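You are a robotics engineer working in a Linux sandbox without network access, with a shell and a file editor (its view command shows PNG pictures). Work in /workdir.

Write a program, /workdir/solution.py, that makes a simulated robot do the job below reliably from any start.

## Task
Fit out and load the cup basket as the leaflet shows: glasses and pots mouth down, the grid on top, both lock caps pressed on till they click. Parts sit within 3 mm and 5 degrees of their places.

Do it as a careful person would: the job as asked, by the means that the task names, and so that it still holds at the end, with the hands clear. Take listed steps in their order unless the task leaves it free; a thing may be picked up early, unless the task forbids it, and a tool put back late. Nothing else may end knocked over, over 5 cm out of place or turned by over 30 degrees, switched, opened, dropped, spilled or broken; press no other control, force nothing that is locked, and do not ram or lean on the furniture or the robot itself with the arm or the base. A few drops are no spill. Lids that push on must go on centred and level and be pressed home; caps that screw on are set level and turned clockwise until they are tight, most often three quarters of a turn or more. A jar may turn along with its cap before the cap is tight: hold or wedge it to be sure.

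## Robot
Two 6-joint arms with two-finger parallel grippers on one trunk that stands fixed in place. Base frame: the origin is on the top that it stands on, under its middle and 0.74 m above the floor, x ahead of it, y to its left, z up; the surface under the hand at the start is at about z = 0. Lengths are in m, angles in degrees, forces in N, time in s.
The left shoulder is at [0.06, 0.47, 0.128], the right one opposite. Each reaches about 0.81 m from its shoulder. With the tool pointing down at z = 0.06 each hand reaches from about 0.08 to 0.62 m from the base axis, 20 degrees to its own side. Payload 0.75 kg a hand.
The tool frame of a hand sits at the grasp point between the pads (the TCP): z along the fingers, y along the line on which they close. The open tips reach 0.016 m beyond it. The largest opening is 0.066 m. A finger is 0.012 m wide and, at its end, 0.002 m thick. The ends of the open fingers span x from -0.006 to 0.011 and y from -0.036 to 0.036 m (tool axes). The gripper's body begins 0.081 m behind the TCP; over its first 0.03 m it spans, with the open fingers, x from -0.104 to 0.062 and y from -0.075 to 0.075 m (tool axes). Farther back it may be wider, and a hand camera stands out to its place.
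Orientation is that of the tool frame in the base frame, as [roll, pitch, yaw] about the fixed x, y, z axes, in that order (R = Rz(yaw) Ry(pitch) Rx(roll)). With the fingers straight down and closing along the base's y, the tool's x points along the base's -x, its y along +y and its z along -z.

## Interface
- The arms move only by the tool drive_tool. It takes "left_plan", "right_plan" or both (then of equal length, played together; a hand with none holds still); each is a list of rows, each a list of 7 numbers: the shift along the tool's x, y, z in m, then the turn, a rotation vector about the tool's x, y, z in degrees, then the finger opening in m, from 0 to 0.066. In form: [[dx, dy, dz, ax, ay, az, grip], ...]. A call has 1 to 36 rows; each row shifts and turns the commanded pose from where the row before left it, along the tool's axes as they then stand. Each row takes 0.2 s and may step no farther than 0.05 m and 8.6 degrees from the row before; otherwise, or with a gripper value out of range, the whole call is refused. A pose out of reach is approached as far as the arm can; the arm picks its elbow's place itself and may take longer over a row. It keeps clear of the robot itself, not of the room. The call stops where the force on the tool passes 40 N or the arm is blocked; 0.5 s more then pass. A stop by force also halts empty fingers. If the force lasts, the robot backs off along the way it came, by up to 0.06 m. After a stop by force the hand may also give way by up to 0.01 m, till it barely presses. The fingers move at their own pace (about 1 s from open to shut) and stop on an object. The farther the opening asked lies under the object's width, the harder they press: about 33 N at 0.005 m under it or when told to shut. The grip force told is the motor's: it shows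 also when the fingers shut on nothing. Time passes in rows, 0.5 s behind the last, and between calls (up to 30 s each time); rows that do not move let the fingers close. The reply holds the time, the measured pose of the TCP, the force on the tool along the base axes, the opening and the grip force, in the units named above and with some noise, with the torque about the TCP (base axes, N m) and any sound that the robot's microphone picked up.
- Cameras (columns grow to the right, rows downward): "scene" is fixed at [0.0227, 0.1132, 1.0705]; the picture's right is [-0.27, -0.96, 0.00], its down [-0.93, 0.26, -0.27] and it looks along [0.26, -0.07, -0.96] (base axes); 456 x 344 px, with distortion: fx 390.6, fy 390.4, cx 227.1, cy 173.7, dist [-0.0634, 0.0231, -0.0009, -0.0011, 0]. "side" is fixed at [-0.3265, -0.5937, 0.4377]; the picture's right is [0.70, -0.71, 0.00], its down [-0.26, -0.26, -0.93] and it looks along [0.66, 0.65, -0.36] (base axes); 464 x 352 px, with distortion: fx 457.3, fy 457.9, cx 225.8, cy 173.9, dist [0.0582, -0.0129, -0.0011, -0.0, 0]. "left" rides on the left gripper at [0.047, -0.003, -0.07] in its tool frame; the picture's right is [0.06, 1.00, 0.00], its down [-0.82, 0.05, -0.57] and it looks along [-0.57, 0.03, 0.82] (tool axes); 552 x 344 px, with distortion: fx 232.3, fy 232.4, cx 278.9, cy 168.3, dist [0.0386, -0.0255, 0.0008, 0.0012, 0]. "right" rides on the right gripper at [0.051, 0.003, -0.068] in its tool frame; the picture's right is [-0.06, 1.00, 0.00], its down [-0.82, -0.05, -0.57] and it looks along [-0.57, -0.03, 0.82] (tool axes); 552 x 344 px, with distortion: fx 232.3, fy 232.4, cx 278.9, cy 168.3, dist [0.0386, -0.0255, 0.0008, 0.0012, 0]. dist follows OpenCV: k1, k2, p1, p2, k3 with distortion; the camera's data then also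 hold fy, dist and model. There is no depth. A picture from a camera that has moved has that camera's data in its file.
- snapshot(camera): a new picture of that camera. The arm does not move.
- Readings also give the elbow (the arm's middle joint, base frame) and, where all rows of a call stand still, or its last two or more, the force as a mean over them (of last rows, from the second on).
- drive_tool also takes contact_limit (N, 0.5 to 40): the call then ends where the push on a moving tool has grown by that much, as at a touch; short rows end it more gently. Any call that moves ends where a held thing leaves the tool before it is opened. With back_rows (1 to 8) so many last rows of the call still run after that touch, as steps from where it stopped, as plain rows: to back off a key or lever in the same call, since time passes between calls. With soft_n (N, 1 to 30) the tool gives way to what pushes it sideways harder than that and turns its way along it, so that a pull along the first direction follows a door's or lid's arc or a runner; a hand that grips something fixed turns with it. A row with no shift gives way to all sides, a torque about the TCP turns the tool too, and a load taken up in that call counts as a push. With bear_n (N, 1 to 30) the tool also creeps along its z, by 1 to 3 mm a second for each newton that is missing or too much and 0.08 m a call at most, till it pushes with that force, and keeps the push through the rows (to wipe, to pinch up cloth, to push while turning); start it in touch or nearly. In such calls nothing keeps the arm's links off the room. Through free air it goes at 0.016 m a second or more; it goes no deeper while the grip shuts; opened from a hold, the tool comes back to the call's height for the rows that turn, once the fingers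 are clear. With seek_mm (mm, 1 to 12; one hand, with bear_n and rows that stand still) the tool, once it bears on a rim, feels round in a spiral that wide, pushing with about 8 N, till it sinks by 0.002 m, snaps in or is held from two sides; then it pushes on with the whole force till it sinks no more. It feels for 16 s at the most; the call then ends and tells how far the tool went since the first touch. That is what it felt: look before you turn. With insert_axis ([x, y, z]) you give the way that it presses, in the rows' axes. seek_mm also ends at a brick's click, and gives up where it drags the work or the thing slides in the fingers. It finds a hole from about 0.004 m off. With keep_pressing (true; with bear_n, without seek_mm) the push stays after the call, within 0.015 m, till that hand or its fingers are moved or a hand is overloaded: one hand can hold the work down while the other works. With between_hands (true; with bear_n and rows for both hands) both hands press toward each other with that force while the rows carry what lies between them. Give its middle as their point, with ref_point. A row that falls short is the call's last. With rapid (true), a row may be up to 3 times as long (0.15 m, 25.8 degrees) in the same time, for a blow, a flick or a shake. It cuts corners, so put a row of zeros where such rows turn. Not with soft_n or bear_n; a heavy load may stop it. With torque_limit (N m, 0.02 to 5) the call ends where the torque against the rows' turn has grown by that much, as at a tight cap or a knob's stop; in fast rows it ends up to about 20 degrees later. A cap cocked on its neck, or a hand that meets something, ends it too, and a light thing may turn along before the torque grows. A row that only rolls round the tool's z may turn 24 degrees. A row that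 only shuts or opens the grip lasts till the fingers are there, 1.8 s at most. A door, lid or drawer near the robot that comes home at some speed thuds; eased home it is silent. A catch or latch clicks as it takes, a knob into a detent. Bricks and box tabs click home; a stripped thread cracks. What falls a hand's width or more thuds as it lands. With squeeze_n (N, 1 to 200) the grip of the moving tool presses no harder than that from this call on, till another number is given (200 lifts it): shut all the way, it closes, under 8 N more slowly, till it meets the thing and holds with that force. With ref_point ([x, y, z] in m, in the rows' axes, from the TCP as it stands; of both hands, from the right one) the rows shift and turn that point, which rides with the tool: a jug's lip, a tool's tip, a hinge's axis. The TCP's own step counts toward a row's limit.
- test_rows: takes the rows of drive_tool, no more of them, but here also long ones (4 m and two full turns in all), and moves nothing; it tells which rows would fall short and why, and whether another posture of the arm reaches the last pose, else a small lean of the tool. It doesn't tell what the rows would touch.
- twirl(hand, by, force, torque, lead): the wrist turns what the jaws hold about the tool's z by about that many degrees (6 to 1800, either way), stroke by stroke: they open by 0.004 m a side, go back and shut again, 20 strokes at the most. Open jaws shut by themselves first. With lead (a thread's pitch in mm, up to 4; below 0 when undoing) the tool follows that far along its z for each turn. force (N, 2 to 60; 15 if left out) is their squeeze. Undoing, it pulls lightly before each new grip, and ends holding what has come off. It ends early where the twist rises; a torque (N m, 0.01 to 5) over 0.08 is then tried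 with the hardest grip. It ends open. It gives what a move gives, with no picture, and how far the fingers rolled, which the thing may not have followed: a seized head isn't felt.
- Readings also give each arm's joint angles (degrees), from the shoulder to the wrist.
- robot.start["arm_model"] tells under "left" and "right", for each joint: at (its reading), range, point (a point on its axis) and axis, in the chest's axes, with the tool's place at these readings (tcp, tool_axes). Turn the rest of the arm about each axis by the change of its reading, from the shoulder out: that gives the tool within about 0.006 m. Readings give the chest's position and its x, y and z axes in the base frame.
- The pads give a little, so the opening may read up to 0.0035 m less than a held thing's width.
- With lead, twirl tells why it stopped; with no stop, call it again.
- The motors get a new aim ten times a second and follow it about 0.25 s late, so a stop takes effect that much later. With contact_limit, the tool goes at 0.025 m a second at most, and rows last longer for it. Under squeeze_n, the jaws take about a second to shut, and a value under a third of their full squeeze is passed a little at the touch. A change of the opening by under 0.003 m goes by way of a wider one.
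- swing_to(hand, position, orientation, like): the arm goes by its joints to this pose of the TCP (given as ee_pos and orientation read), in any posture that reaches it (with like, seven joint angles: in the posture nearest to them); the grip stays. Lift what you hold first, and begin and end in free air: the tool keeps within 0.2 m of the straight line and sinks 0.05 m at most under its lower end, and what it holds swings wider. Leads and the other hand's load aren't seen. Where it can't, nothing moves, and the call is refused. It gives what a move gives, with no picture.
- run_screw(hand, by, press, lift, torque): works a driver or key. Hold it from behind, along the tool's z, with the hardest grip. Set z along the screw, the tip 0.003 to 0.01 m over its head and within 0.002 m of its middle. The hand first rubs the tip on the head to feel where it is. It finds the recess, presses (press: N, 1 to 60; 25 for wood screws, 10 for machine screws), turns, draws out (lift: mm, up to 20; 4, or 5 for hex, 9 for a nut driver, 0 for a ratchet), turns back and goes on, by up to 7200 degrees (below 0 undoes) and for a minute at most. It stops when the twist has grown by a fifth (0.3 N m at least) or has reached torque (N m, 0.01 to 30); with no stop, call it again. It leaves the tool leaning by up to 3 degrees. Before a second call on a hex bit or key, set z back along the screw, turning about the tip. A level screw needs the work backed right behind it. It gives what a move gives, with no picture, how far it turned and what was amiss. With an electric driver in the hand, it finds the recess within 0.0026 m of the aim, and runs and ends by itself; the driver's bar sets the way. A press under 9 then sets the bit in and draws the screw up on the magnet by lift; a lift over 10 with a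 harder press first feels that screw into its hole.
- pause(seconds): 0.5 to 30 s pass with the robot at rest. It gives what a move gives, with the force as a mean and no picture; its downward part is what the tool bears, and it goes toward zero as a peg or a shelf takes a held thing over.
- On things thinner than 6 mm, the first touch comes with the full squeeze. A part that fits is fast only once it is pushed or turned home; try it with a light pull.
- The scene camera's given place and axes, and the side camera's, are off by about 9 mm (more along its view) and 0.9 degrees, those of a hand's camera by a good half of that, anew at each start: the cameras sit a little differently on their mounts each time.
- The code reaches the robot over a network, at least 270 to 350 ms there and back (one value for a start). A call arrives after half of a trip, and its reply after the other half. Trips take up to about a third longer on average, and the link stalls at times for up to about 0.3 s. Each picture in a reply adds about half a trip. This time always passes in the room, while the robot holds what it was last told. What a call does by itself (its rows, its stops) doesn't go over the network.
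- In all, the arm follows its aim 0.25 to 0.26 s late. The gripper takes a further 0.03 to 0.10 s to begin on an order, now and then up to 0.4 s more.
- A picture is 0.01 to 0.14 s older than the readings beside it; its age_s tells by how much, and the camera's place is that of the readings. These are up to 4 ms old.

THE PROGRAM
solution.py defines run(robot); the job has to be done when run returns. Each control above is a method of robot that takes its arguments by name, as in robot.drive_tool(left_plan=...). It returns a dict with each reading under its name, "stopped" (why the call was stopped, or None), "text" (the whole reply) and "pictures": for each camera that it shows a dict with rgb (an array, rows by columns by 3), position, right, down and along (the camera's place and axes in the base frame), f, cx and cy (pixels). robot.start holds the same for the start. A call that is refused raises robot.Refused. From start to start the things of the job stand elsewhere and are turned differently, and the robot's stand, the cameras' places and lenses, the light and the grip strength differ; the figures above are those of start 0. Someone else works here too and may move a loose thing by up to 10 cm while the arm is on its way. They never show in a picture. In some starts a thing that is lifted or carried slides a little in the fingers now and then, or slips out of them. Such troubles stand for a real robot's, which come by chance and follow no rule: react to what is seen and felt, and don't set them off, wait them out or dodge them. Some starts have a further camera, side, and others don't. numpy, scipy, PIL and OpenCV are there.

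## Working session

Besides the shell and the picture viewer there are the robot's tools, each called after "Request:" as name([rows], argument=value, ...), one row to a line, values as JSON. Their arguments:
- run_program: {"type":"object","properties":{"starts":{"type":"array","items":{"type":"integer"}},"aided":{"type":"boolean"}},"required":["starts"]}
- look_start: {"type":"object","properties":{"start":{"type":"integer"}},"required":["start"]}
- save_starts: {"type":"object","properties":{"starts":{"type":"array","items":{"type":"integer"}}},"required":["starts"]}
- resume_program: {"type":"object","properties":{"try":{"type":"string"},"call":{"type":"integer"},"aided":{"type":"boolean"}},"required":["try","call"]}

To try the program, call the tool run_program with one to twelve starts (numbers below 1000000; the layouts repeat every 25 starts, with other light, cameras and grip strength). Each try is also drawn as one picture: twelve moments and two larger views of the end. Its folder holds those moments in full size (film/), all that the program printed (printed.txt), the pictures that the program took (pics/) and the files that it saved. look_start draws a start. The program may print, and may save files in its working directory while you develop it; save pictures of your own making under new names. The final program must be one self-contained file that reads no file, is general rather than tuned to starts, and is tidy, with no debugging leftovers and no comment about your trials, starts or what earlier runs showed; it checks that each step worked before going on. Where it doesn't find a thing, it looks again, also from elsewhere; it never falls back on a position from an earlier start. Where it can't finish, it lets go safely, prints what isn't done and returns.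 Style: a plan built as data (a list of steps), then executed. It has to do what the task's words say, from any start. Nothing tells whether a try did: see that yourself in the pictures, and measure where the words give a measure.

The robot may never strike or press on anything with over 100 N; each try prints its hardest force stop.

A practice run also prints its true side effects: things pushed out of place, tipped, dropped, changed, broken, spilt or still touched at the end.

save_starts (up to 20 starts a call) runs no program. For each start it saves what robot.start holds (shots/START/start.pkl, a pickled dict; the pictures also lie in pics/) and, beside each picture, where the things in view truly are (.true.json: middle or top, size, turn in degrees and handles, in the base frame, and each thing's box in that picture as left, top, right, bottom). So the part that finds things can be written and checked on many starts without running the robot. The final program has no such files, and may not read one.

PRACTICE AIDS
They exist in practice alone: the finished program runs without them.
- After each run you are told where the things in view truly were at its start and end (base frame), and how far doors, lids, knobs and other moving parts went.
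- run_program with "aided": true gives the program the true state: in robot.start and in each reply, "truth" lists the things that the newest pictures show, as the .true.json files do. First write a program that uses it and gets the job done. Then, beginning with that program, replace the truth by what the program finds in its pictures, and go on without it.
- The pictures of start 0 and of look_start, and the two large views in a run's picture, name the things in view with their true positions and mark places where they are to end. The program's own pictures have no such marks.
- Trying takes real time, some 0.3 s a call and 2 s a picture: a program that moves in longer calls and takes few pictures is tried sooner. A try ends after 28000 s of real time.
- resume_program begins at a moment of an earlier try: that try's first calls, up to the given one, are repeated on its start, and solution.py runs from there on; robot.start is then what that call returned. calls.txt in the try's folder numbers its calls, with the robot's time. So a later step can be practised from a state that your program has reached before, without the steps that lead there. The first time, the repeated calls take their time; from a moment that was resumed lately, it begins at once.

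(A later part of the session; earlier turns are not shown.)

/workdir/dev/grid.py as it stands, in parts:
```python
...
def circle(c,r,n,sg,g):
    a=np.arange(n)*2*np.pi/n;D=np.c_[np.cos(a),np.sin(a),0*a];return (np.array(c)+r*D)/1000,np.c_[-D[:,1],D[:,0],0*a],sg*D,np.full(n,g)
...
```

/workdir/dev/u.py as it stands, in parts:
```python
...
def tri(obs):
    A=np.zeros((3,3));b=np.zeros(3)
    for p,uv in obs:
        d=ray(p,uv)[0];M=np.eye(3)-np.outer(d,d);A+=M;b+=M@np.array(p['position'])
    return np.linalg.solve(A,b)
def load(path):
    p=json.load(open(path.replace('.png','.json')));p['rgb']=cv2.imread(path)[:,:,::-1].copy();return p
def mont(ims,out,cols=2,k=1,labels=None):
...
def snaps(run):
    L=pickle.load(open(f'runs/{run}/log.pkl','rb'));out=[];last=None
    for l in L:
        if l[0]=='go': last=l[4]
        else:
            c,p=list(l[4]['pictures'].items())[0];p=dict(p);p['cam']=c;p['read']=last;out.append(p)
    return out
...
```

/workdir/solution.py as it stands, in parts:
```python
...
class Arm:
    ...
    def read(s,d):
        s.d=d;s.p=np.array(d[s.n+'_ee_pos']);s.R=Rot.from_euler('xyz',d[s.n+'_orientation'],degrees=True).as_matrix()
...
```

View /workdir/v/a.png

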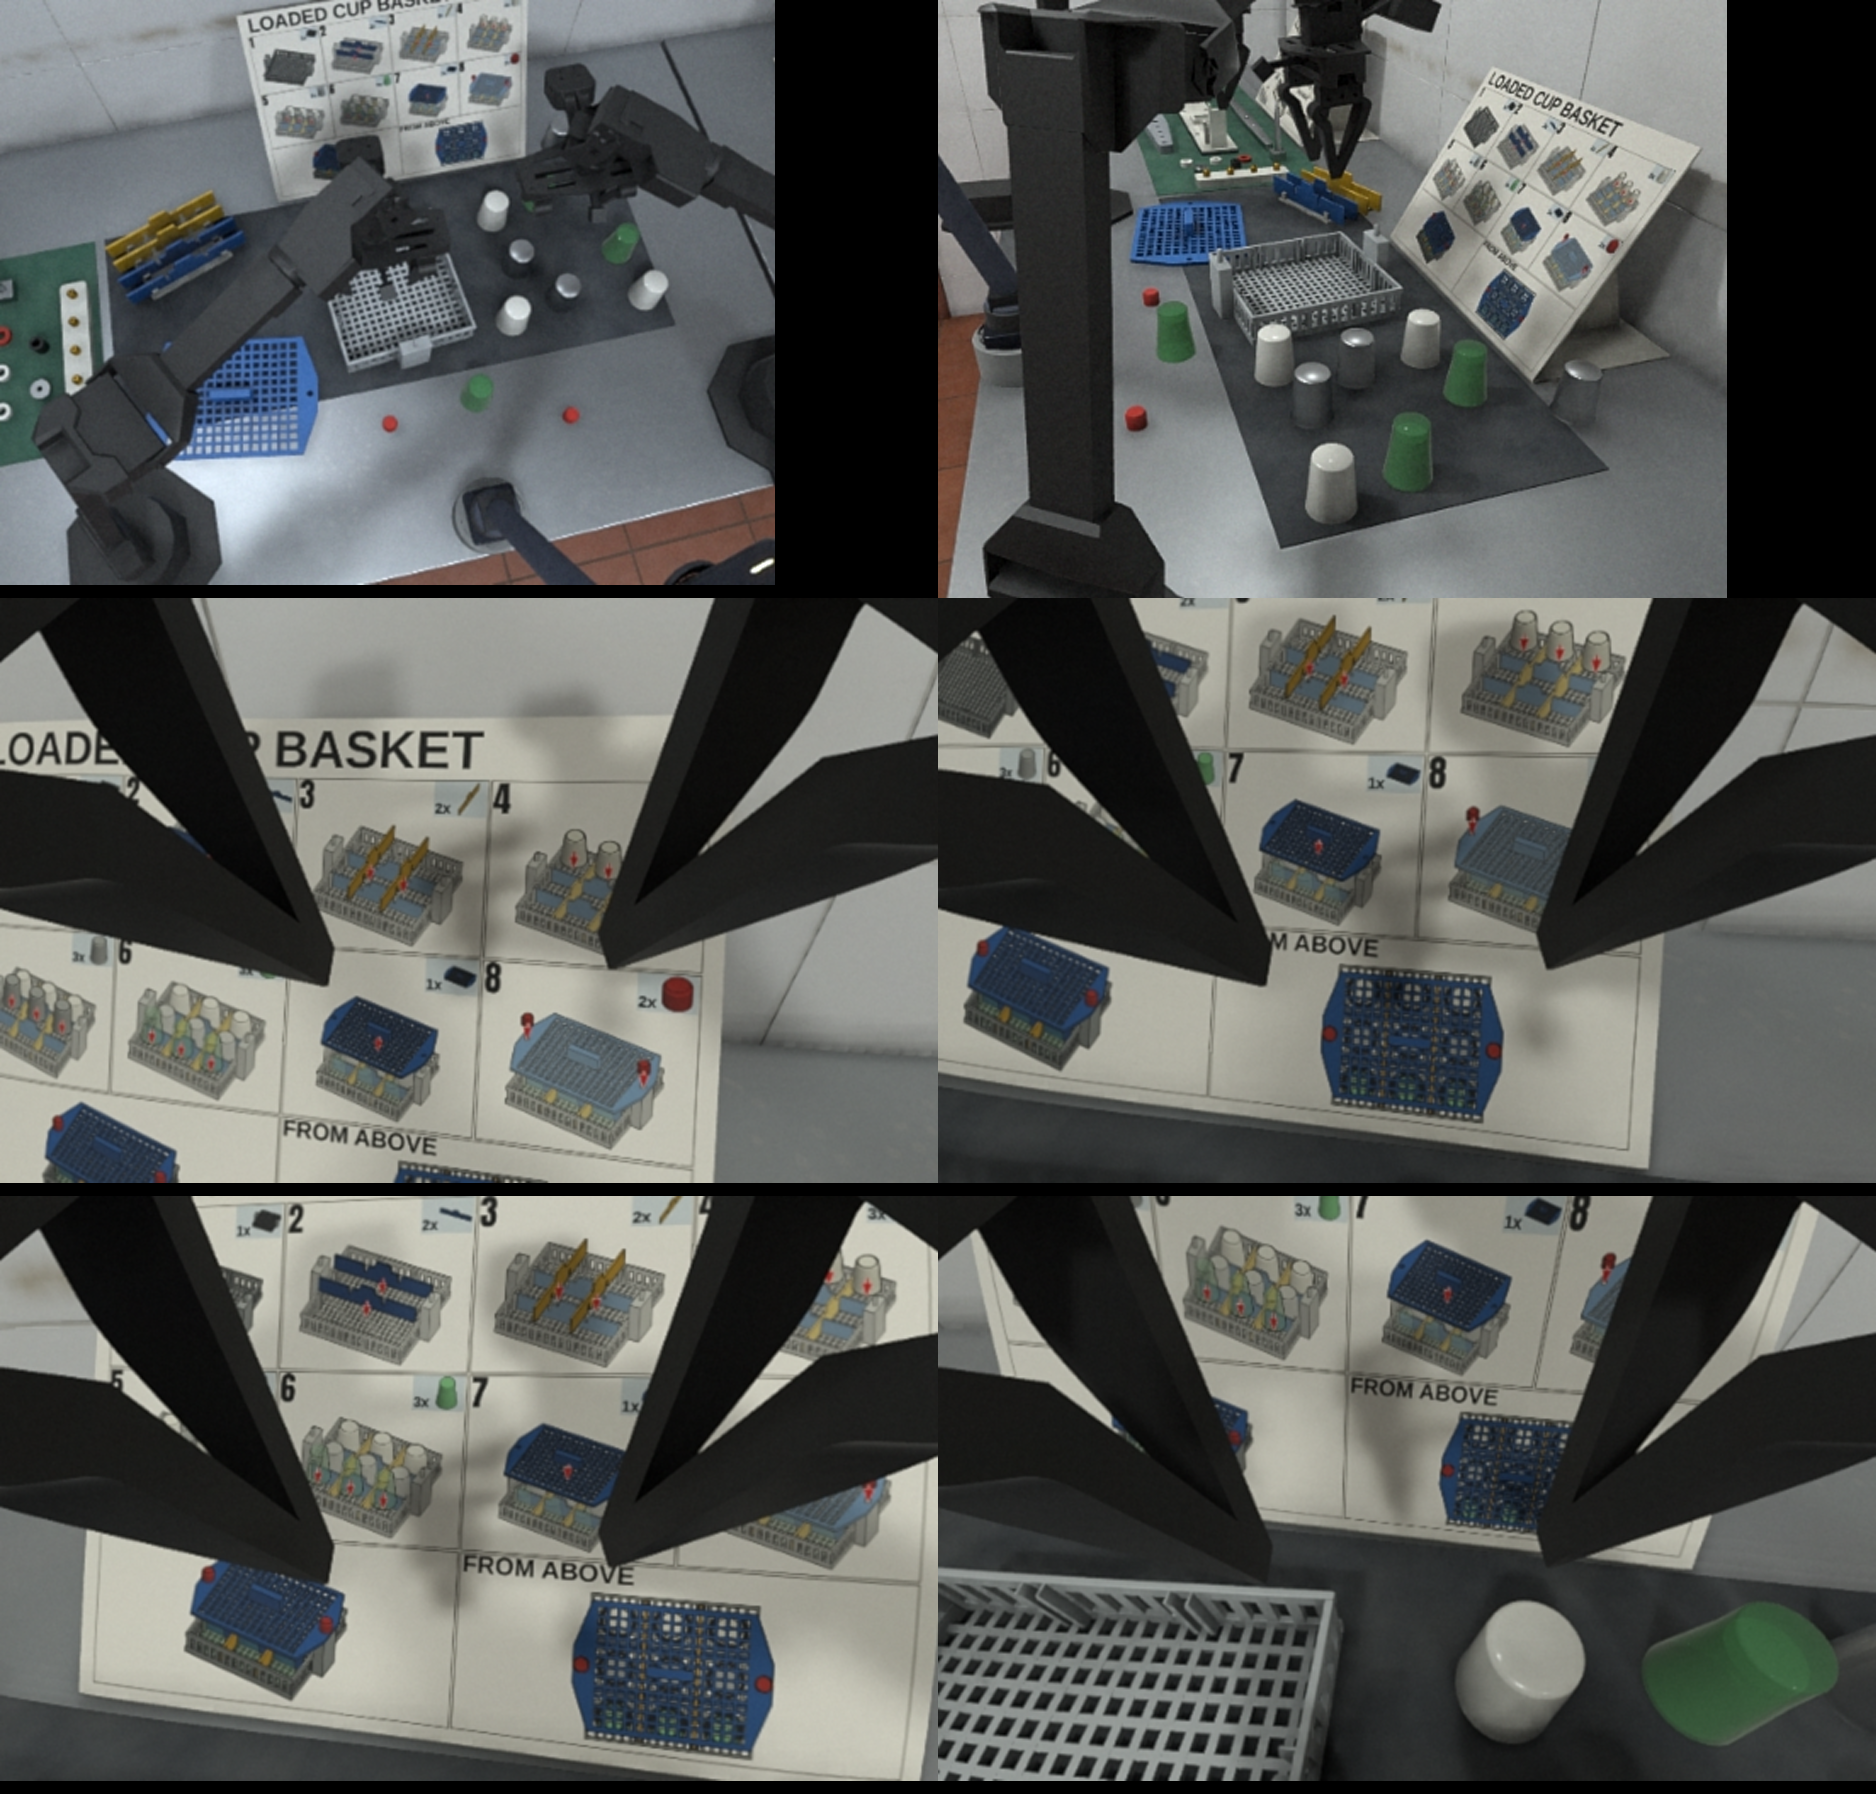

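```bash
mkdir -p /workdir/src && cd /workdir && cat > src/a_geometry.py <<'E'
"""Fit out and load the cup basket as its leaflet shows.

Every part has an edge model that is fitted to the pictures. The arms first calibrate
themselves on the basket. Each step of PLAN then finds a part, picks it up, measures how it
sits in the fingers, sets it in its place and checks it there.

Lengths are in mm. A pose is a 4 x 4 matrix; a twist is a shift (mm) and a turn (mrad).
"""
import itertools
from collections import namedtuple

import cv2
import numpy as np
from scipy.optimize import least_squares
from scipy.spatial.transform import Rotation

cv2.setNumThreads(1)


class Trouble(Exception):
    """Something did not go as planned; the step has to be looked at anew."""


# ---------------------------------------------------------------- poses

norm = np.linalg.norm
inv = np.linalg.inv
X, Y, Z = np.eye(3)


def pose(rotation, position=(0, 0, 0)):
    result = np.eye(4)
    result[:3, :3] = rotation
    result[:3, 3] = position
    return result


def shift(x=0.0, y=0.0, z=0.0):
    return pose(np.eye(3), (x, y, z))


def spin(vector):
    """The rotation matrix of a rotation vector in radians."""
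    return cv2.Rodrigues(np.asarray(vector, float))[0]


def turn(axis, degrees):
    return pose(spin(axis * np.radians(degrees)))


def from_twist(twist):
    return pose(spin(twist[3:] / 1000), twist[:3])


def to_twist(frame):
    return np.r_[frame[:3, 3], 1000 * Rotation.from_matrix(frame[:3, :3]).as_rotvec()]


def carry(frame, points):
    return np.asarray(points) @ frame[:3, :3].T + frame[:3, 3]


def bearing(vector):
    return np.degrees(np.arctan2(vector[1], vector[0]))


def wrapped(degrees, period=360):
    return (degrees + period / 2) % period - period / 2


def tilt(frame):
    return np.degrees(np.arccos(np.clip(frame[2, 2], -1, 1)))


def apart(first, second):
    """How far two poses lie apart, seen from above."""
    return norm(first[:2, 3] - second[:2, 3])


def levelled(frame, z):
    return shift(frame[0, 3], frame[1, 3], z) @ turn(Z, bearing(frame[:, 0]))


def swivelled(frame, degrees):
    """The pose turned about the vertical through its own origin."""
    return pose(spin(Z * np.radians(degrees)) @ frame[:3, :3], frame[:3, 3])


def lattice(*axes):
    return np.array(list(itertools.product(*axes)), float)


E
cat > src/b_shapes.py <<'E'
# ---------------------------------------------------------------- shapes
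# An edge table has a row per point: place, tangent, and the way out of the body.

TABLE = 2.0
FLOOR, RIM, POST_TOP, PIN_TOP, PIN_X, GRID_PLATE = 4.0, 40.5, 72.0, 92.0, 113.0, 5.0


def line(start, end, outward, spacing):
    start, end = np.array(start, float), np.array(end, float)
    length = norm(end - start)
    count = max(1, round(length / spacing))
    points = start + (np.arange(count)[:, None] + 0.5) / count * (end - start)
    return np.c_[points, np.tile(np.r_[(end - start) / length, outward], (count, 1))]


def border(corners, z, spacing, hole=False):
    """The edges of a level face whose corners run anticlockwise."""
    corners = [np.array([x, y, z]) for x, y in corners]
    return np.vstack([line(a, b, np.cross(b - a, -Z if hole else Z) / norm(b - a), spacing)
                      for a, b in zip(corners, corners[1:] + corners[:1])])


def oblong(half_x, half_y, x=0.0, y=0.0):
    return [(x + i * half_x, y + j * half_y) for i, j in ((1, 1), (-1, 1), (-1, -1), (1, -1))]


def ring(radius, z, count, x=0.0, hole=False):
    angles = np.arange(count) * 2 * np.pi / count
    radial = np.c_[np.cos(angles), np.sin(angles), np.zeros(count)]
    return np.c_[radius * radial + (x, 0, z), np.cross(Z, radial), -radial if hole else radial]


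def mesh(columns, rows, length, width, half_x, half_y, z):
    centres = lattice(((np.arange(columns) + 0.5) / columns - 0.5) * length,
                      ((np.arange(rows) + 0.5) / rows - 0.5) * width)
    return np.vstack([border(oblong(half_x, half_y, x, y), z, 20, hole=True) for x, y in centres])


def mirrored(boxes, axis):
    """The boxes (low corner, high corner) together with their mirror images."""
    boxes = np.array(boxes, float)
    return np.sort(np.concatenate([boxes, boxes * (1 - 2 * axis)]), axis=1)


# How a part is held: the fingertips' middle in its frame, its width there, the opening to come with.
Grip = namedtuple('Grip', 'point width opening')


class Shape:
    """A kind of thing, with its origin under its middle.

    `outline` is the edge table it is searched by, `boxes` are the room it takes up, and
    `turns` are the turns about its axis that leave it the same.
    """
    turns = (0, 180)

    def __init__(self, name, boxes, colour=None, outline=None, details=(), grip=None):
        self.name, self.colour, self.outline, self.details, self.grip = name, colour, outline, details, grip
        self.boxes = np.array(boxes, float)
        self.height = self.boxes[:, 1, 2].max()
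        spacing = 12 if self.height < 100 else 25
        self.cloud = np.vstack([
            lattice(*[np.linspace(a, b, 1 + int(np.ceil((b - a - 4) / spacing))) for a, b in zip(*box)])
            for box in self.boxes])
        self.radius = norm(self.cloud[:, :2], axis=1).max()

    def edges(self, eye):
        """The edges that show from a point given in the shape's frame."""
        return np.vstack([self.outline, *self.details])


class Divider(Shape):
    """An upright plate with a grip tab and two half slots, open upward or downward."""

    def __init__(self, name, colour, half, slot, slots_up):
        def notch(z, way):
            return [(slot + way * x, z + way * depth)
                    for x, depth in ((-4.6, 0), (-2.6, 3), (-2.6, 16), (2.6, 16), (2.6, 3), (4.6, 0))]

        corners = [(half, 0), (half, 32)]
        corners = (corners + notch(32, -1) if slots_up else notch(0, 1) + corners) + [(18, 32), (14, 46)]
        corners += [(-x, z) for x, z in reversed(corners)]
        self.profile = border(corners, 0, 3.5)[:, [0, 2, 1, 3, 5, 4, 6, 8, 7]]
        top = np.vstack([border(oblong((half - 18) / 2, 2, side * (half + 18) / 2), 32, 4) for side in (1, -1)])
        super().__init__(name, [((-half, -2, 0), (half, 2, 32)), ((-16, -2, 32), (16, 2, 46))],
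                         colour, top, grip=Grip((0, 0, 26), 4, 20))

    def edges(self, eye):
        found = []
        for face in (Y, -Y):
            rows = self.profile + np.r_[2 * face, 0, 0, 0, face]
            sight = eye - rows[:, :3]
            found.append(rows[(sight @ face > 0) != ((sight * self.profile[:, 6:]).sum(1) > 0)])
        return np.vstack(found)


class Round(Shape):
    """A turned body, given by (radius, height) from the foot up."""
    turns = tuple(range(0, 360, 15))

    def __init__(self, name, colour, profile, grip=None):
        self.profile = profile
        (foot, low), (head, high) = profile[0], profile[-1]
        half = (foot + head) / 2
        super().__init__(name, [((-half, -half, low), (half, half, high))], colour, ring(head, high, 48), grip=grip)
        self.cloud = np.vstack([ring(r, z, 16)[:, :3] for r, z in np.linspace(profile[0], profile[-1], 4)])
        self.radius = foot

    def edges(self, eye):
        found = [self.outline]
        facing_below = False
        for (foot, low), (head, high) in zip(self.profile, self.profile[1:]):
            slope = (foot - head) / (high - low)
            rows = ring(foot, low, 48)
            facing = ((eye - rows[:, :3]) * (rows[:, 6:] + slope * Z)).sum(1) > 0
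            rows[:, 8] = 0 if low > self.profile[0][1] else -1
            found.append(rows[facing != facing_below])
            facing_below = facing
            cosine = (foot - slope * (eye[2] - low)) / max(norm(eye[:2]), 1e-6)
            for side in (1, -1) if abs(cosine) < 0.7 else ():
                radial = spin(Z * (np.arctan2(eye[1], eye[0]) + side * np.arccos(cosine)))[:, 0]
                found.append(line(foot * radial + low * Z, head * radial + high * Z, radial, foot / 4))
        return np.vstack(found)


def finger_shape(opening):
    """The outlines of the fingers as the hand's camera sees them, in the tool frame."""
    strokes = (((-2.4, 0.25, 13), (-21.6, 5.62, -40), -Y), ((9.05, 3.03, 13), (18, 22.94, -32), X),
               ((6.1, -0.05, 15.65), (-0.9, -0.09, 15.56), -Y))
    one = np.vstack([line(a, b, outward, 2) for a, b, outward in strokes])
    one[:, 1] += opening / 2
    return Shape('fingers', [((0, 0, 900), (4, 4, 904))], 'dark', np.vstack([one, one * np.tile((1, -1, 1), 3)]))


def hand_boxes(opening):
    """The room that a hand takes up, in the tool frame."""
    finger = np.array([((-4, 0, 8), (11, 5, 16)), ((-7, 0, 0), (12, 9, 8)), ((-12, 1, -15), (15, 15, 0)),
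                       ((-27, 3, -81), (28, 26, -15))]) + Y * opening / 2
    body = [((30, -18, -111), (62, 18, -64)), ((-45, -75, -150), (45, 75, -81)),
            ((-110, -32, -170), (0, 32, -81)), ((-40, -45, -240), (40, 45, -150))]
    return np.concatenate([mirrored(finger, Y), body])


BASKET = Shape(
    'basket',
    np.concatenate([mirrored([((-104, 94, 0), (104, 98, RIM))], Y),
                    mirrored([((100, -98, 0), (104, 98, RIM)), ((103, -22, 0), (122, 22, POST_TOP)),
                              ((PIN_X - 4, -4, POST_TOP), (PIN_X + 4, 4, PIN_TOP))], X)]),
    'pale', np.vstack([border(oblong(104, 98), RIM, 5), border(oblong(100, 94), RIM, 5, hole=True)]),
    [mesh(18, 16, 200, 188, 3.3, 3.6, FLOOR)] + [border(oblong(9.5, 22, x), POST_TOP, 4) for x in (112.5, -112.5)],
    Grip((112.5, 0, 54), 44, 62))
GRID = Shape(
    'grid',
    [((-102, -88, 0), (102, 88, GRID_PLATE)), ((-113, -58, 0), (113, 58, GRID_PLATE)),
     ((-124, -28, 0), (124, 28, GRID_PLATE)), ((-29, -6.5, 0), (29, 6.5, 30))],
    'blue',
    border([(124, -25), (124, 25), (102, 88), (-102, 88), (-124, 25), (-124, -25), (-102, -88), (102, -88)],
           GRID_PLATE, 4),
    [mesh(14, 12, 188, 160, 4.47, 4.47, GRID_PLATE)] + [ring(4.6, GRID_PLATE, 16, x, True) for x in (PIN_X, -PIN_X)],
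    Grip((0, 0, 10), 12, 36))
LONG_DIVIDER = Divider('long divider', 'blue', 99, 34, slots_up=True)
CROSS_DIVIDER = Divider('cross divider', 'yellow', 93, 32, slots_up=False)
CREAM_POT = Round('cream pot', 'grey', [(23.5, 0), (18.5, 58)], Grip((0, 0, 38), 40.5, 58))
SAUCE_POT = Round('sauce pot', 'grey', [(23.5, 0), (19, 56)], Grip((0, 0, 37), 41, 58))
GLASS = Round('shot glass', 'green', [(23.5, 0), (17, 62)], Grip((0, 0, 41), 38.5, 58))
CAP = Round('lock cap', 'red', [(11, 0), (10, 18)], Grip((0, 0, 5), 21.5, 40))
PIN = Round('pin', 'pale', [(4, 0), (4, 11), (2.5, 15)])
LEAFLET = Shape('leaflet', [((0, -215, 0), (4, 215, 320))], 'paper',
                np.vstack([line((0, -210, 0), (0, 210, 0), -Z, 5)]
                          + [line(210 * side, 210 * side + 200 * Z, side, 5) for side in (Y, -Y)]))
LEAFLET_LEAN = 30
MAST = Shape('mast', [((-50, -50, 0), (50, 50, 50)), ((-50, -30, 50), (30, 30, 400))])
ARM_BASE = Shape('arm base', [((-100, -95, 0), (95, 95, 20)), ((-60, -60, 20), (60, 60, 170))])
CUPS = (CREAM_POT, SAUCE_POT, GLASS)
DIVIDERS = (LONG_DIVIDER, CROSS_DIVIDER)
RACK = 5.0


class Thing:
    """A shape at a pose; `quality` tells how well the pictures bore it out."""

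    def __init__(self, shape, frame, quality=1.0):
        self.shape, self.frame, self.quality = shape, frame, quality


E
cat > src/c_vision.py <<'E'
# ---------------------------------------------------------------- vision

# A shape is brighter than its surroundings in its channel; in 'grey' it may be darker too.
CHANNELS = {
    'grey': lambda r, g, b: (r + g + b) / 3,
    'dark': lambda r, g, b: -(r + g + b) / 3,
    'pale': lambda r, g, b: np.minimum(r + g, g + b) / 2 - abs(r - b) / 4,
    'paper': lambda r, g, b: 2 * r + 2 * g - 3.5 * b,
    'blue': lambda r, g, b: np.maximum(b - r, 0),
    'yellow': lambda r, g, b: np.maximum(np.minimum(r, g) - b, 0),
    'green': lambda r, g, b: 2 * np.maximum(g - np.maximum(r, b), 0),
    'red': lambda r, g, b: np.maximum(np.minimum(r - g, r - 2 * g + b), 0),
}
FINGER_HULLS = ([(8.7, 0, 15.8), (-1.6, 0, 15.8), (8.7, 2.2, 15.8), (18.6, 24.5, -35), (-28, 7.5, -58), (18, 6, -58)],
                [(18, 5, -35), (18.6, 25, -35), (27, 23, -47), (29, 22, -53), (26, 22, -60), (19, 22, -62),
                 (27, 6, -47), (-28, 7.5, -60)])


def sample(image, pixels):
    flat = pixels.reshape(len(pixels), -1, 2).astype(np.float32)
    values = cv2.remap(image, flat, None, cv2.INTER_LINEAR, borderMode=cv2.BORDER_REPLICATE)
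    return values.reshape(pixels.shape[:-1] + image.shape[2:])


def hidden(eye, points, things):
    """Which points lie behind one of the things, seen from the eye."""
    result = np.zeros(len(points), bool)
    for thing in things:
        local = inv(thing.frame)
        starts = carry(local, points).T
        rays = carry(local, eye)[:, None] - starts + 1e-9
        skin = 1 / norm(rays, axis=0)
        for low, high in thing.shape.boxes:
            a, b = (low[:, None] - starts) / rays, (high[:, None] - starts) / rays
            result |= np.minimum(np.maximum(a, b).min(0), 1) > np.maximum(np.minimum(a, b).max(0), skin)
    return result


class Shot:
    """A picture with the pose of its camera."""

    def __init__(self, picture, frame=None):
        self.picture = picture
        self.frame = self.told_frame(picture) if frame is None else frame
        rgb = picture['rgb'].astype(np.float32)
        few = rgb[::4, ::4].reshape(-1, 3) + 1
        brightness = few.mean(1)
        plain = (brightness > np.percentile(brightness, 30)) & (few.max(1) < 250) & (np.ptp(few, axis=1) < 0.3 * brightness)
        cast = np.median(few[plain] / brightness[plain, None], axis=0) if plain.any() else np.ones(3, np.float32)
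        self.rgb = rgb / cast
        self.blocked = np.ones(rgb.shape[:2], np.uint8)
        self.blocked[4:-4, 4:-4] = 0
        self.channels = {}

    @staticmethod
    def told_frame(picture):
        axes = np.array([picture['right'], picture['down'], picture['along']], float).T
        return pose(Rotation.from_matrix(axes).as_matrix(), 1000 * np.array(picture['position']))

    @property
    def eye(self):
        return self.frame[:3, 3]

    def block_fingers(self, tool, opening):
        mask = np.zeros_like(self.blocked)
        for hull, side in itertools.product(FINGER_HULLS, (1, -1)):
            corners = (np.array(hull) + Y * opening / 2) * (1, side, 1)
            points = np.vstack([corners + share * (corner - corners) for corner in corners for share in (0, 0.25, 0.5)])
            pixels = np.clip(self.project(carry(tool, points)), -2000, 2000).astype(np.int32)
            cv2.fillConvexPoly(mask, cv2.convexHull(pixels), 1)
        self.blocked |= cv2.dilate(mask, np.ones((7, 7), np.uint8))

    def project(self, points):
        local = (points - self.eye) @ self.frame[:3, :3]
        depth = np.maximum(local[..., 2], 1)
        x, y = local[..., 0] / depth, local[..., 1] / depth
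        lens = self.picture
        k1, k2, p1, p2 = lens.get('dist', (0, 0, 0, 0))[:4]
        r2 = np.minimum(x * x + y * y, 2.6)
        gain = 1 + k1 * r2 + k2 * r2 * r2 + 2 * p1 * np.clip(y, -2, 2) + 2 * p2 * np.clip(x, -2, 2)
        return np.stack([lens['f'] * (x * gain + p2 * r2) + lens['cx'],
                         lens.get('fy', lens['f']) * (y * gain + p1 * r2) + lens['cy']], -1)

    def shows(self, pixels):
        height, width = self.blocked.shape
        rows = np.clip(pixels[..., 1], 0, height - 1).astype(int)
        return self.blocked[rows, np.clip(pixels[..., 0], 0, width - 1).astype(int)] == 0

    def channel(self, colour):
        if colour not in self.channels:
            self.channels[colour] = cv2.GaussianBlur(CHANNELS[colour](*cv2.split(self.rgb)), (0, 0), 0.6)
        return self.channels[colour]

    def trace(self, shape, frame, covers=()):
        """The shape's visible edge points (its own frame), their pixels and outward normals."""
        rows = shape.edges(carry(inv(frame), self.eye))
        rows = rows[self.shows(self.project(carry(frame, rows[:, :3])))]
        if shape.details:
            covers = [*covers, Thing(shape, frame)]
        rows = rows[~hidden(self.eye, carry(frame, rows[:, :3]), covers)]
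        pixels, ahead, outside = (self.project(carry(frame, rows[:, :3] + 0.1 * step))
                                  for step in (0, rows[:, 3:6], rows[:, 6:]))
        return rows[:, :3], pixels, outward_normals(ahead - pixels, outside - pixels)

    def edge_offsets(self, colour, pixels, normals, span):
        """How far along each normal the likeliest edge lies (pixels); nan where there is none."""
        steps = np.arange(-span - 1, span + 1.01, 0.5)
        probes = pixels[:, None] + steps[:, None] * normals[:, None]
        sideways = (normals[:, ::-1] * (1, -1))[:, None]
        profile = sum(sample(self.channel(colour), probes + k * sideways) for k in (-1, 0, 1)) / 3
        fall = profile[:, :-2] - profile[:, 2:]
        if colour == 'grey':
            fall = abs(fall)
        before, here, after, steps = fall[:, :-2], fall[:, 1:-1], fall[:, 2:], steps[2:-2]
        merit = np.where((here >= before) & (here > after) & (here > 2.5), here, 0) ** 0.5
        best = (np.arange(len(pixels)), (merit * np.exp(-0.5 * (steps / span) ** 2)).argmax(1))
        bend = np.minimum(before[best] - 2 * here[best] + after[best], -1e-6)
        return np.where(merit[best] > 0, steps[best[1]] + 0.25 * (before[best] - after[best]) / bend, np.nan)


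def outward_normals(tangents, outward):
    normals = tangents[:, 1::-1] * (1, -1)
    normals /= norm(normals, axis=1)[:, None] + 1e-12
    return normals * np.sign((normals * outward[:, :2]).sum(1))[:, None]


def edge_field(image, colour, blur):
    """Per pixel, the way out of the bright side as a complex number that saturates with contrast."""
    smooth = cv2.GaussianBlur(image, (0, 0), blur)
    slope = -(cv2.Sobel(smooth, -1, 1, 0) + 1j * cv2.Sobel(smooth, -1, 0, 1)) / 8
    return unsigned(slope / (abs(slope) + 2.5 / blur), colour)


def unsigned(ways, colour):
    """Directions with their angle doubled where either side of an edge may be the bright one."""
    return ways * ways / (abs(ways) + 1e-9) if colour == 'grey' else ways


def sweep(shot, shape, guess, span, swivels=(0,), count=1, grain=1.0):
    """Slide and swivel the outline about the guess; the best (score, pose) pairs, best first."""
    rows = shape.outline
    level = np.median(carry(guess, rows[:, :3])[:, 2])
    centre = np.r_[guess[:2, 3], level]
    cell = grain * max(norm(shot.eye - centre) / shot.picture['f'], shape.radius / 100)

    def flattened(points):
        return (shot.eye + (points - shot.eye) * ((level - shot.eye[2]) / (points[:, 2:] - shot.eye[2])))[:, :2]

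    stencils = []
    for degrees in swivels:
        points, ahead, outside = (flattened(carry(swivelled(guess, degrees), rows[:, :3] + 0.1 * step))
                                  for step in (0, rows[:, 3:6], rows[:, 6:]))
        ways = unsigned(outward_normals(ahead - points, outside - points) @ (1, 1j), shape.colour)
        stencils.append((np.round((points - centre[:2]) / cell).astype(int), ways))
    margin, slide = max(abs(cells).max() for cells, _ in stencils), int(span / cell) + 1
    ticks = np.arange(-margin - slide, margin + slide + 1) * cell
    pixels = shot.project(np.stack(np.broadcast_arrays(ticks, ticks[:, None], 0), -1) + centre)
    field = edge_field(sample(shot.channel(shape.colour), pixels), shape.colour, 1.0) * shot.shows(pixels)
    field = np.dstack([field.real, field.imag]).astype(np.float32)
    scores = np.full((2 * slide + 1,) * 2, -1, np.float32)
    angles = np.zeros_like(scores)
    for degrees, (cells, ways) in zip(swivels, stencils):
        stencil = np.zeros((2 * margin + 1, 2 * margin + 1, 2), np.float32)
        np.add.at(stencil, (cells[:, 1] + margin, cells[:, 0] + margin), np.c_[ways.real, ways.imag] / len(ways))
        score = cv2.matchTemplate(field, stencil, cv2.TM_CCORR)
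        angles[score > scores] = degrees
        scores = np.maximum(score, scores)
    peaks = []
    for _ in range(count):
        row, column = np.unravel_index(scores.argmax(), scores.shape)
        frame = shift((column - slide) * cell, (row - slide) * cell) @ swivelled(guess, angles[row, column])
        peaks.append((float(scores[row, column]), frame))
        covered = (carry(frame, shape.cloud)[:, :2] - centre[:2]) / cell + slide
        hull = cv2.convexHull(np.vstack([covered, (column, row)]).astype(np.int32))
        cv2.fillConvexPoly(scores, hull, -1)
        cv2.polylines(scores, [hull], True, -1, int(16 / cell) + 1)
    return peaks


def best_of(shots, shape, frames, covers=()):
    """Of poses near the first one, the one whose edges agree best with the pictures."""
    frames = np.array(frames)
    scores = np.zeros(len(frames))
    for shot in shots:
        points, _, normals = shot.trace(shape, frames[0], covers)
        if len(points):
            stride = 1 + len(points) // 300 * 2
            points, ways = points[::stride], unsigned(normals[::stride] @ (1, 1j), shape.colour)
            field = edge_field(shot.channel(shape.colour), shape.colour, 1.5) * (shot.blocked == 0)
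            pixels = shot.project(points @ frames[:, :3, :3].transpose(0, 2, 1) + frames[:, None, :3, 3])
            values = sample(np.dstack([field.real, field.imag]).astype(np.float32), pixels)
            scores += values[..., 0] @ ways.real + values[..., 1] @ ways.imag
    return frames[scores.argmax()]


def fit(shots, shape, guess, slack, covers=(), spans=(3, 2, 1.5), pivot=(0, 0, 0)):
    """Refine a pose on the pictures' edges.

    `slack` is how far the guess may be off, as a twist about the pivot in the shape's frame.
    The quality is the share of the visible edge that was found.
    """
    def moved(twist):
        return guess @ shift(*pivot) @ from_twist(twist) @ shift(*np.negative(pivot))

    def misses(twist):
        frame = moved(twist)
        return np.concatenate([((shot.project(carry(frame, points)) - targets) * normals).sum(1)
                               for shot, points, targets, normals in matches])

    twist, stiffness = np.zeros(6), np.diag(1 / np.square(slack))
    for span in spans:
        matches, visible = [], 0
        for shot in shots:
            points, pixels, normals = shot.trace(shape, moved(twist), covers)
            if len(points):
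                offsets = shot.edge_offsets(shape.colour, pixels, normals, span)
                found = ~np.isnan(offsets)
                matches.append((shot, points[found], (pixels + offsets[:, None] * normals)[found], normals[found]))
                visible += len(points)
        if not matches:
            return Thing(shape, guess, 0.0)
        errors = misses(twist)
        slopes = np.stack([misses(twist + 0.01 * axis) - errors for axis in np.eye(6)], 1) / 0.01
        for _ in range(4):
            weighted = slopes.T / (1 + (3 * errors / span) ** 2) / 0.6 ** 2
            step = -np.linalg.solve(weighted @ slopes + stiffness, weighted @ errors + stiffness @ twist)
            twist, errors = twist + step, errors + slopes @ step
    return Thing(shape, moved(twist), (abs(errors) < 0.8).sum() / max(visible, 0.5 * len(shape.outline)))


E
cat > dev/build.py <<'E'
import glob,sys
s=''.join(open(f).read() for f in sorted(glob.glob('/workdir/src/*.py'))).rstrip()+'\n'
open('/workdir/dev/lib.py','w').write(s)
for f in sys.argv[1:]: s+='\n\n'+open(f'/workdir/dev/{f}.py').read()
open('/workdir/solution.py','w').write(s)
E
cat > dev/w.py <<'E'
import sys,time;sys.path.insert(0,'/workdir/dev')
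import os;os.environ['OPENBLAS_NUM_THREADS']='1'
from u import pickle,json,glob,mont,snaps,zoom,plot
from lib import *
np.set_printoptions(precision=2,suppress=True,linewidth=170)
def over(shot,things,k=1.5,flip=True,covers=(),text=True):
    im=cv2.resize(shot.picture['rgb'],None,fx=k,fy=k,interpolation=cv2.INTER_CUBIC);L=[]
    for t in things:
        P,u,n=shot.trace(t.shape,t.frame,covers)
        if not len(P): continue
        o=shot.edge_offsets(t.shape.colour,u,n,1.5)
        for (x,y),e in zip(u,o): cv2.circle(im,(int((x+.5)*k*16-8),int((y+.5)*k*16-8)),10,(0,255,0) if abs(e)<.8 else (255,0,255),-1,cv2.LINE_AA,4)
        L.append((u.mean(0)*k,'%s %.2f'%(t.shape.name[:5],t.quality)))
    if flip: im=im[::-1,::-1].copy()
    for c,s in L if text else (): cv2.putText(im,s,tuple(int(v) for v in (np.array(im.shape[1::-1])-c if flip else c)),0,.45,(255,255,0),1)
    return im
def xyy(T): return np.r_[T[:3,3],bearing(T[:,0]),tilt(T)]
E
python3 dev/build.py; cat > /tmp/a.py <<'E'
from w import *
ims=[]
for s in range(20):
    p=snaps(f'006_start{s}')[0] if os.path.exists(f'runs/006_start{s}') else pickle.load(open(f'shots/{s}/start.pkl','rb'))['pictures']['scene']
    sh=Shot(p);t=time.time()
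    b=sweep(sh,BASKET,shift(340,0,TABLE),200,range(0,180,2));t1=time.time()
    l=sweep(sh,LEAFLET,shift(510,0,0)@turn(Y,30),140)
    print(s,round(b[0][0],2),xyy(b[0][1]),round(l[0][0],2),xyy(l[0][1]),round(t1-t,2),[round(fit([sh],BASKET,swivelled(b[0][1],a),(5,5,20,20,20,30)).quality,2) for a in (0,90)])
    ims.append(over(sh,[Thing(BASKET,b[0][1]),Thing(LEAFLET,l[0][1])],.85,False))
mont(ims,'v/a.png',5,1,list(range(20)))
E
PYTHONPATH=dev python3 /tmp/a.py
```

```text
Traceback (most recent call last):
  File "/tmp/a.py", line 1, in <module>
    from w import *
  File "/workdir/dev/w.py", line 3, in <module>
    from u import pickle,json,glob,mont,snaps,zoom,plot
  File "/workdir/dev/u.py", line 1, in <module>
    import pickle,cv2,numpy as np,json,glob,os
ModuleNotFoundError: No module named 'cv2'
```

View /workdir/v/a.png

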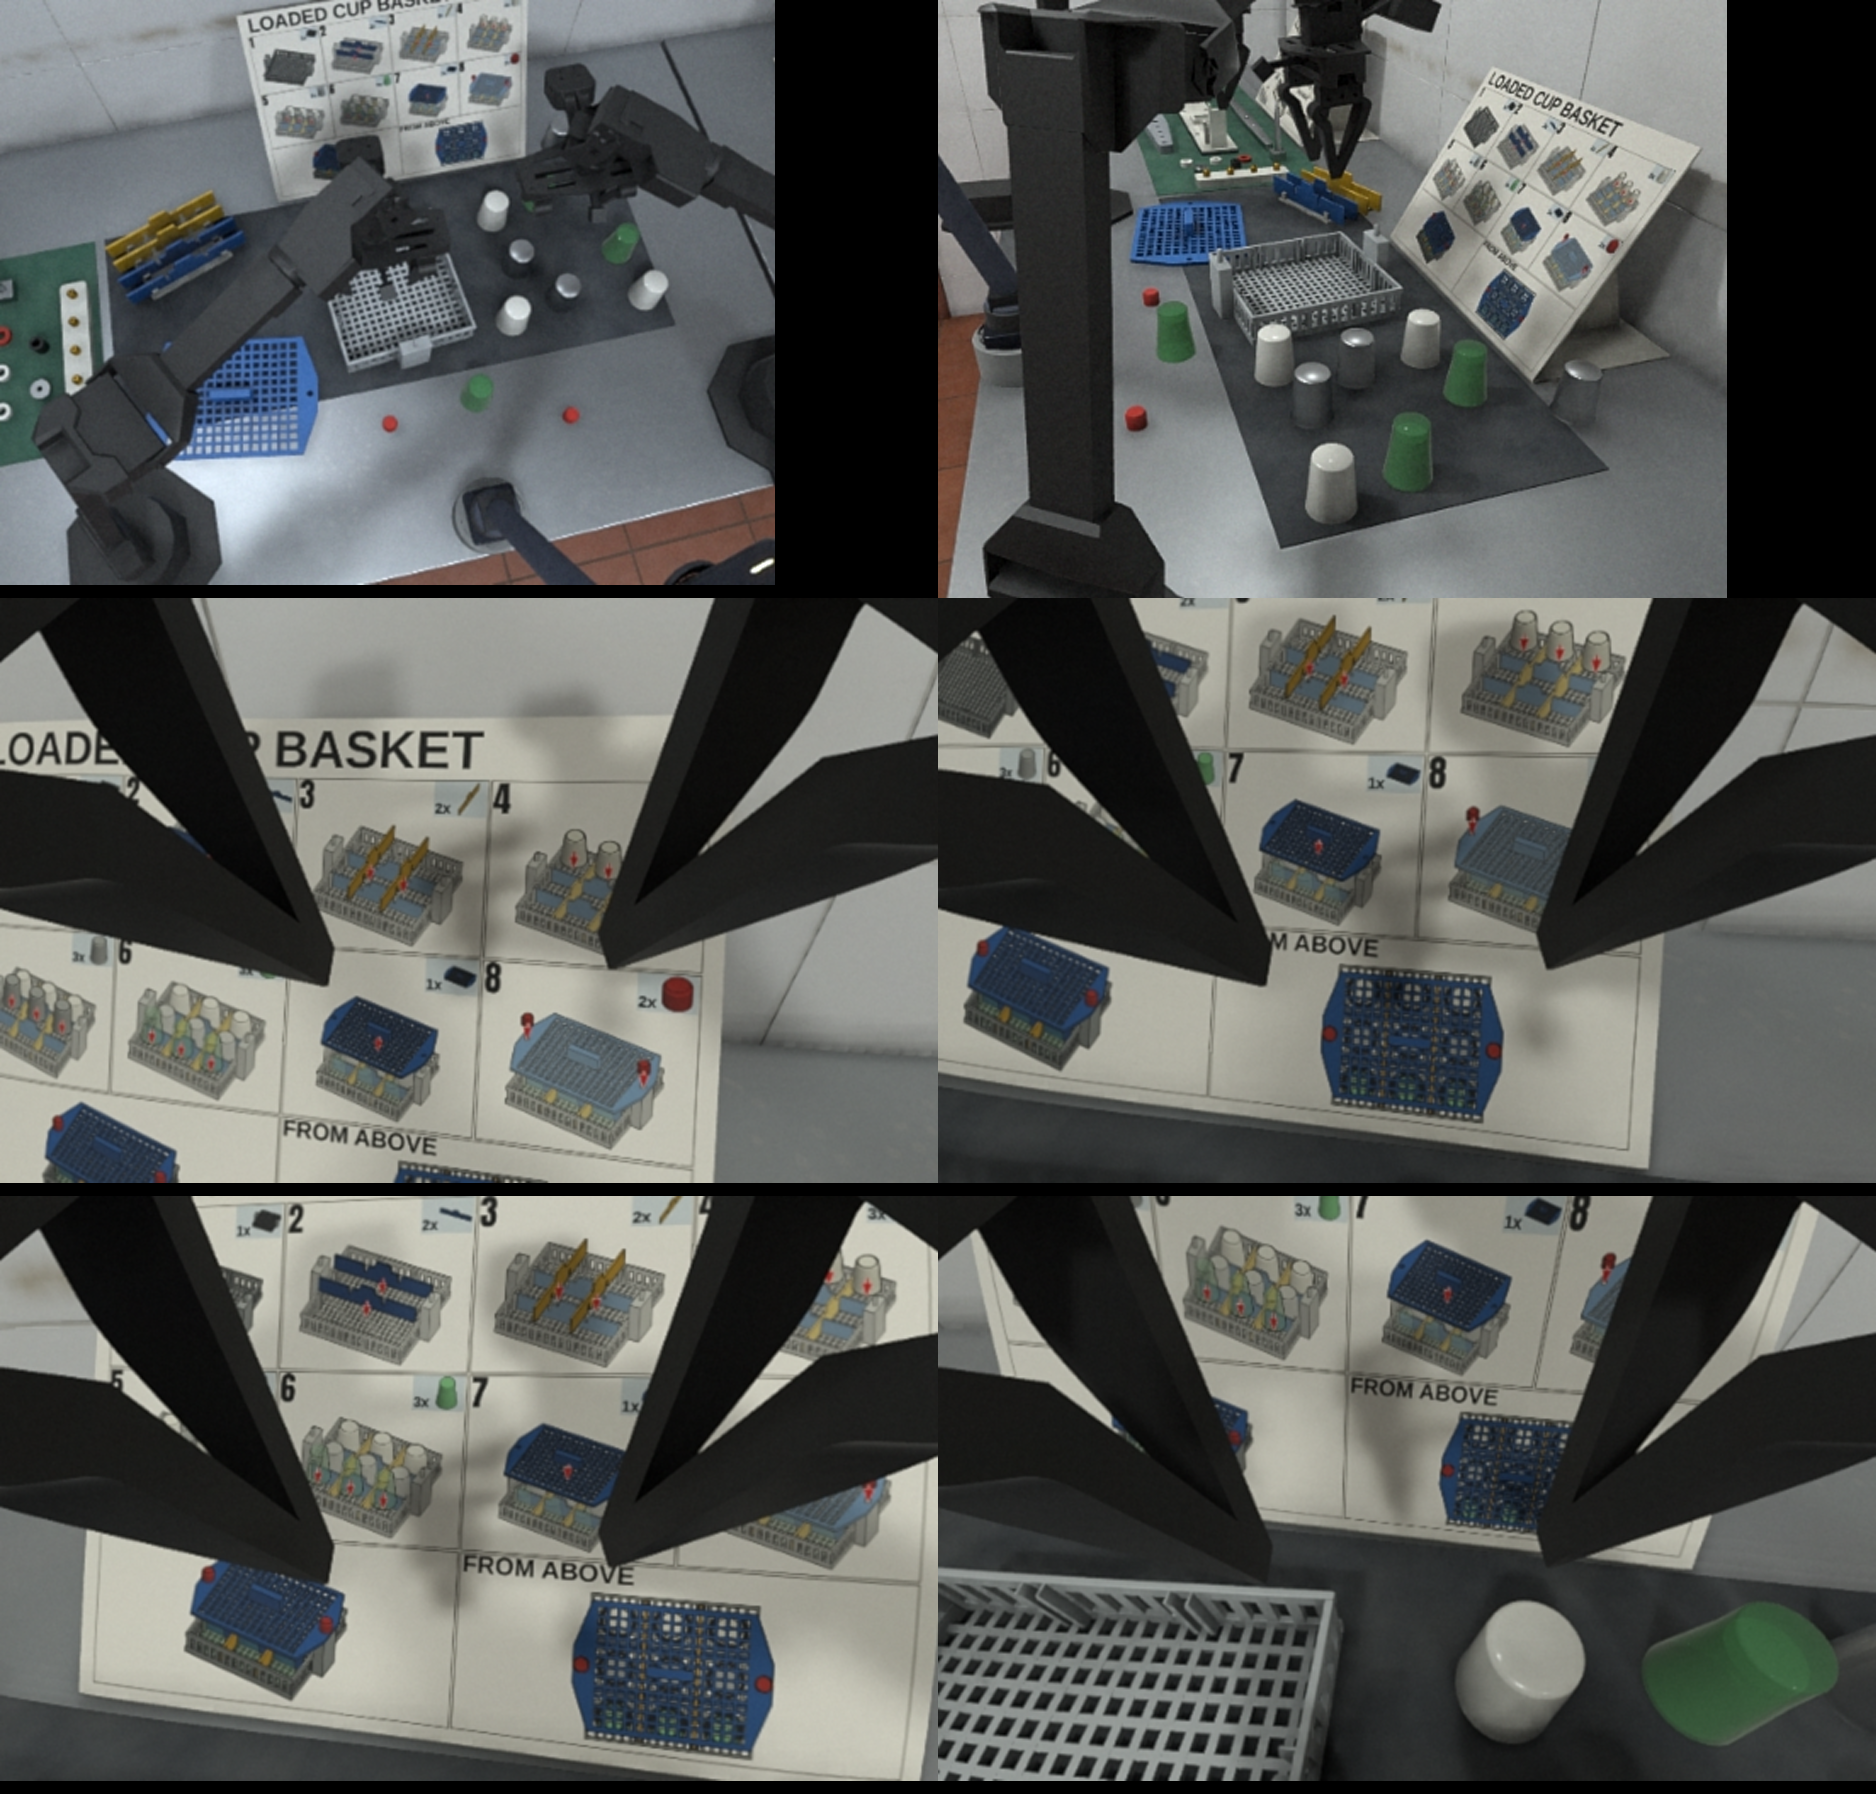

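```bash
cd /workdir && cat > py <<'E'
#!/bin/bash
cd /workdir; PYTHONPATH=$PYTHONPATH:/workdir/dev OPENBLAS_NUM_THREADS=1 exec python3 "$@"
E
chmod +x py; ./py /tmp/a.py
```

```text
0 0.61 [290.15  63.7    2.    76.     0.  ] 0.83 [446.47  18.15   0.     0.    30.  ] 0.28 [np.float64(0.97), np.float64(0.64)]
1 0.53 [359.96 -39.91   2.    84.     0.  ] 0.81 [ 551.28 -110.07    0.      0.     30.  ] 0.22 [np.float64(0.94), np.float64(0.65)]
2 0.55 [400.88 -66.97   2.    88.     0.  ] 0.61 [ 543.07 -142.19    0.      0.     30.  ] 0.24 [np.float64(0.91), np.float64(0.63)]
3 0.57 [385.83  56.02   2.     4.     0.  ] 0.87 [585.74 -14.03   0.     0.    30.  ] 0.31 [np.float64(0.97), np.float64(0.59)]
4 0.42 [373.12  63.47   2.   102.     0.  ] 0.86 [555.16  15.05   0.     0.    30.  ] 0.27 [np.float64(0.97), np.float64(0.72)]
5 0.49 [290.88   7.76   2.    88.     0.  ] 0.77 [ 504.35 -138.35    0.      0.     30.  ] 0.3 [np.float64(0.98), np.float64(0.66)]
6 0.24 [361.04   9.02   2.   174.     0.  ] 0.47 [523.14 -68.98   0.     0.    30.  ] 0.25 [np.float64(0.65), np.float64(0.59)]
7 0.43 [407.22 -21.39   2.    88.     0.  ] 0.82 [ 556.36 -115.91    0.      0.     30.  ] 0.25 [np.float64(0.96), np.float64(0.69)]
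8 0.4 [372.96  53.25   2.   102.     0.  ] 0.79 [551.28 -16.51   0.     0.    30.  ] 0.33 [np.float64(0.63), np.float64(0.42)]
9 0.33 [363.92  47.84   2.    82.     0.  ] 0.87 [495.84   0.     0.     0.    30.  ] 0.22 [np.float64(0.94), np.float64(0.57)]
10 0.31 [405.49  36.02   2.    94.     0.  ] 0.83 [570.78 -50.65   0.     0.    30.  ] 0.22 [np.float64(0.62), np.float64(0.43)]
11 0.42 [401.74 -51.99   2.    88.     0.  ] 0.84 [570.61 -87.55   0.     0.    30.  ] 0.22 [np.float64(0.98), np.float64(0.68)]
12 0.42 [357.23 -37.32   2.    90.     0.  ] 0.82 [ 535.17 -103.81    0.      0.     30.  ] 0.25 [np.float64(0.99), np.float64(0.72)]
13 0.41 [301.85  50.86   2.    16.     0.  ] 0.87 [523.09   9.81   0.     0.    30.  ] 0.22 [np.float64(0.95), np.float64(0.63)]
14 0.45 [340.     3.28   2.    96.     0.  ] 0.88 [524.03 -35.07   0.     0.    30.  ] 0.22 [np.float64(0.91), np.float64(0.62)]
15 0.27 [318.78   3.03   2.    90.     0.  ] 0.78 [503.36 -66.42   0.     0.    30.  ] 0.25 [np.float64(0.64), np.float64(0.48)]
16 0.54 [369.14  52.45   2.     8.     0.  ] 0.9 [557.81 -15.94   0.     0.    30.  ] 0.25 [np.float64(0.97), np.float64(0.76)]
17 0.3 [336.81  51.07   2.    92.     0.  ] 0.77 [520.23  20.47   0.     0.    30.  ] 0.22 [np.float64(0.67), np.float64(0.39)]
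18 0.31 [275.59   0.     2.    88.     0.  ] 0.72 [ 465.63 -116.04    0.      0.     30.  ] 0.22 [np.float64(0.82), np.float64(0.56)]
19 0.27 [407.58   3.22   2.    92.     0.  ] 0.76 [544.53 -24.17   0.     0.    30.  ] 0.22 [np.float64(0.7), np.float64(0.45)]
```

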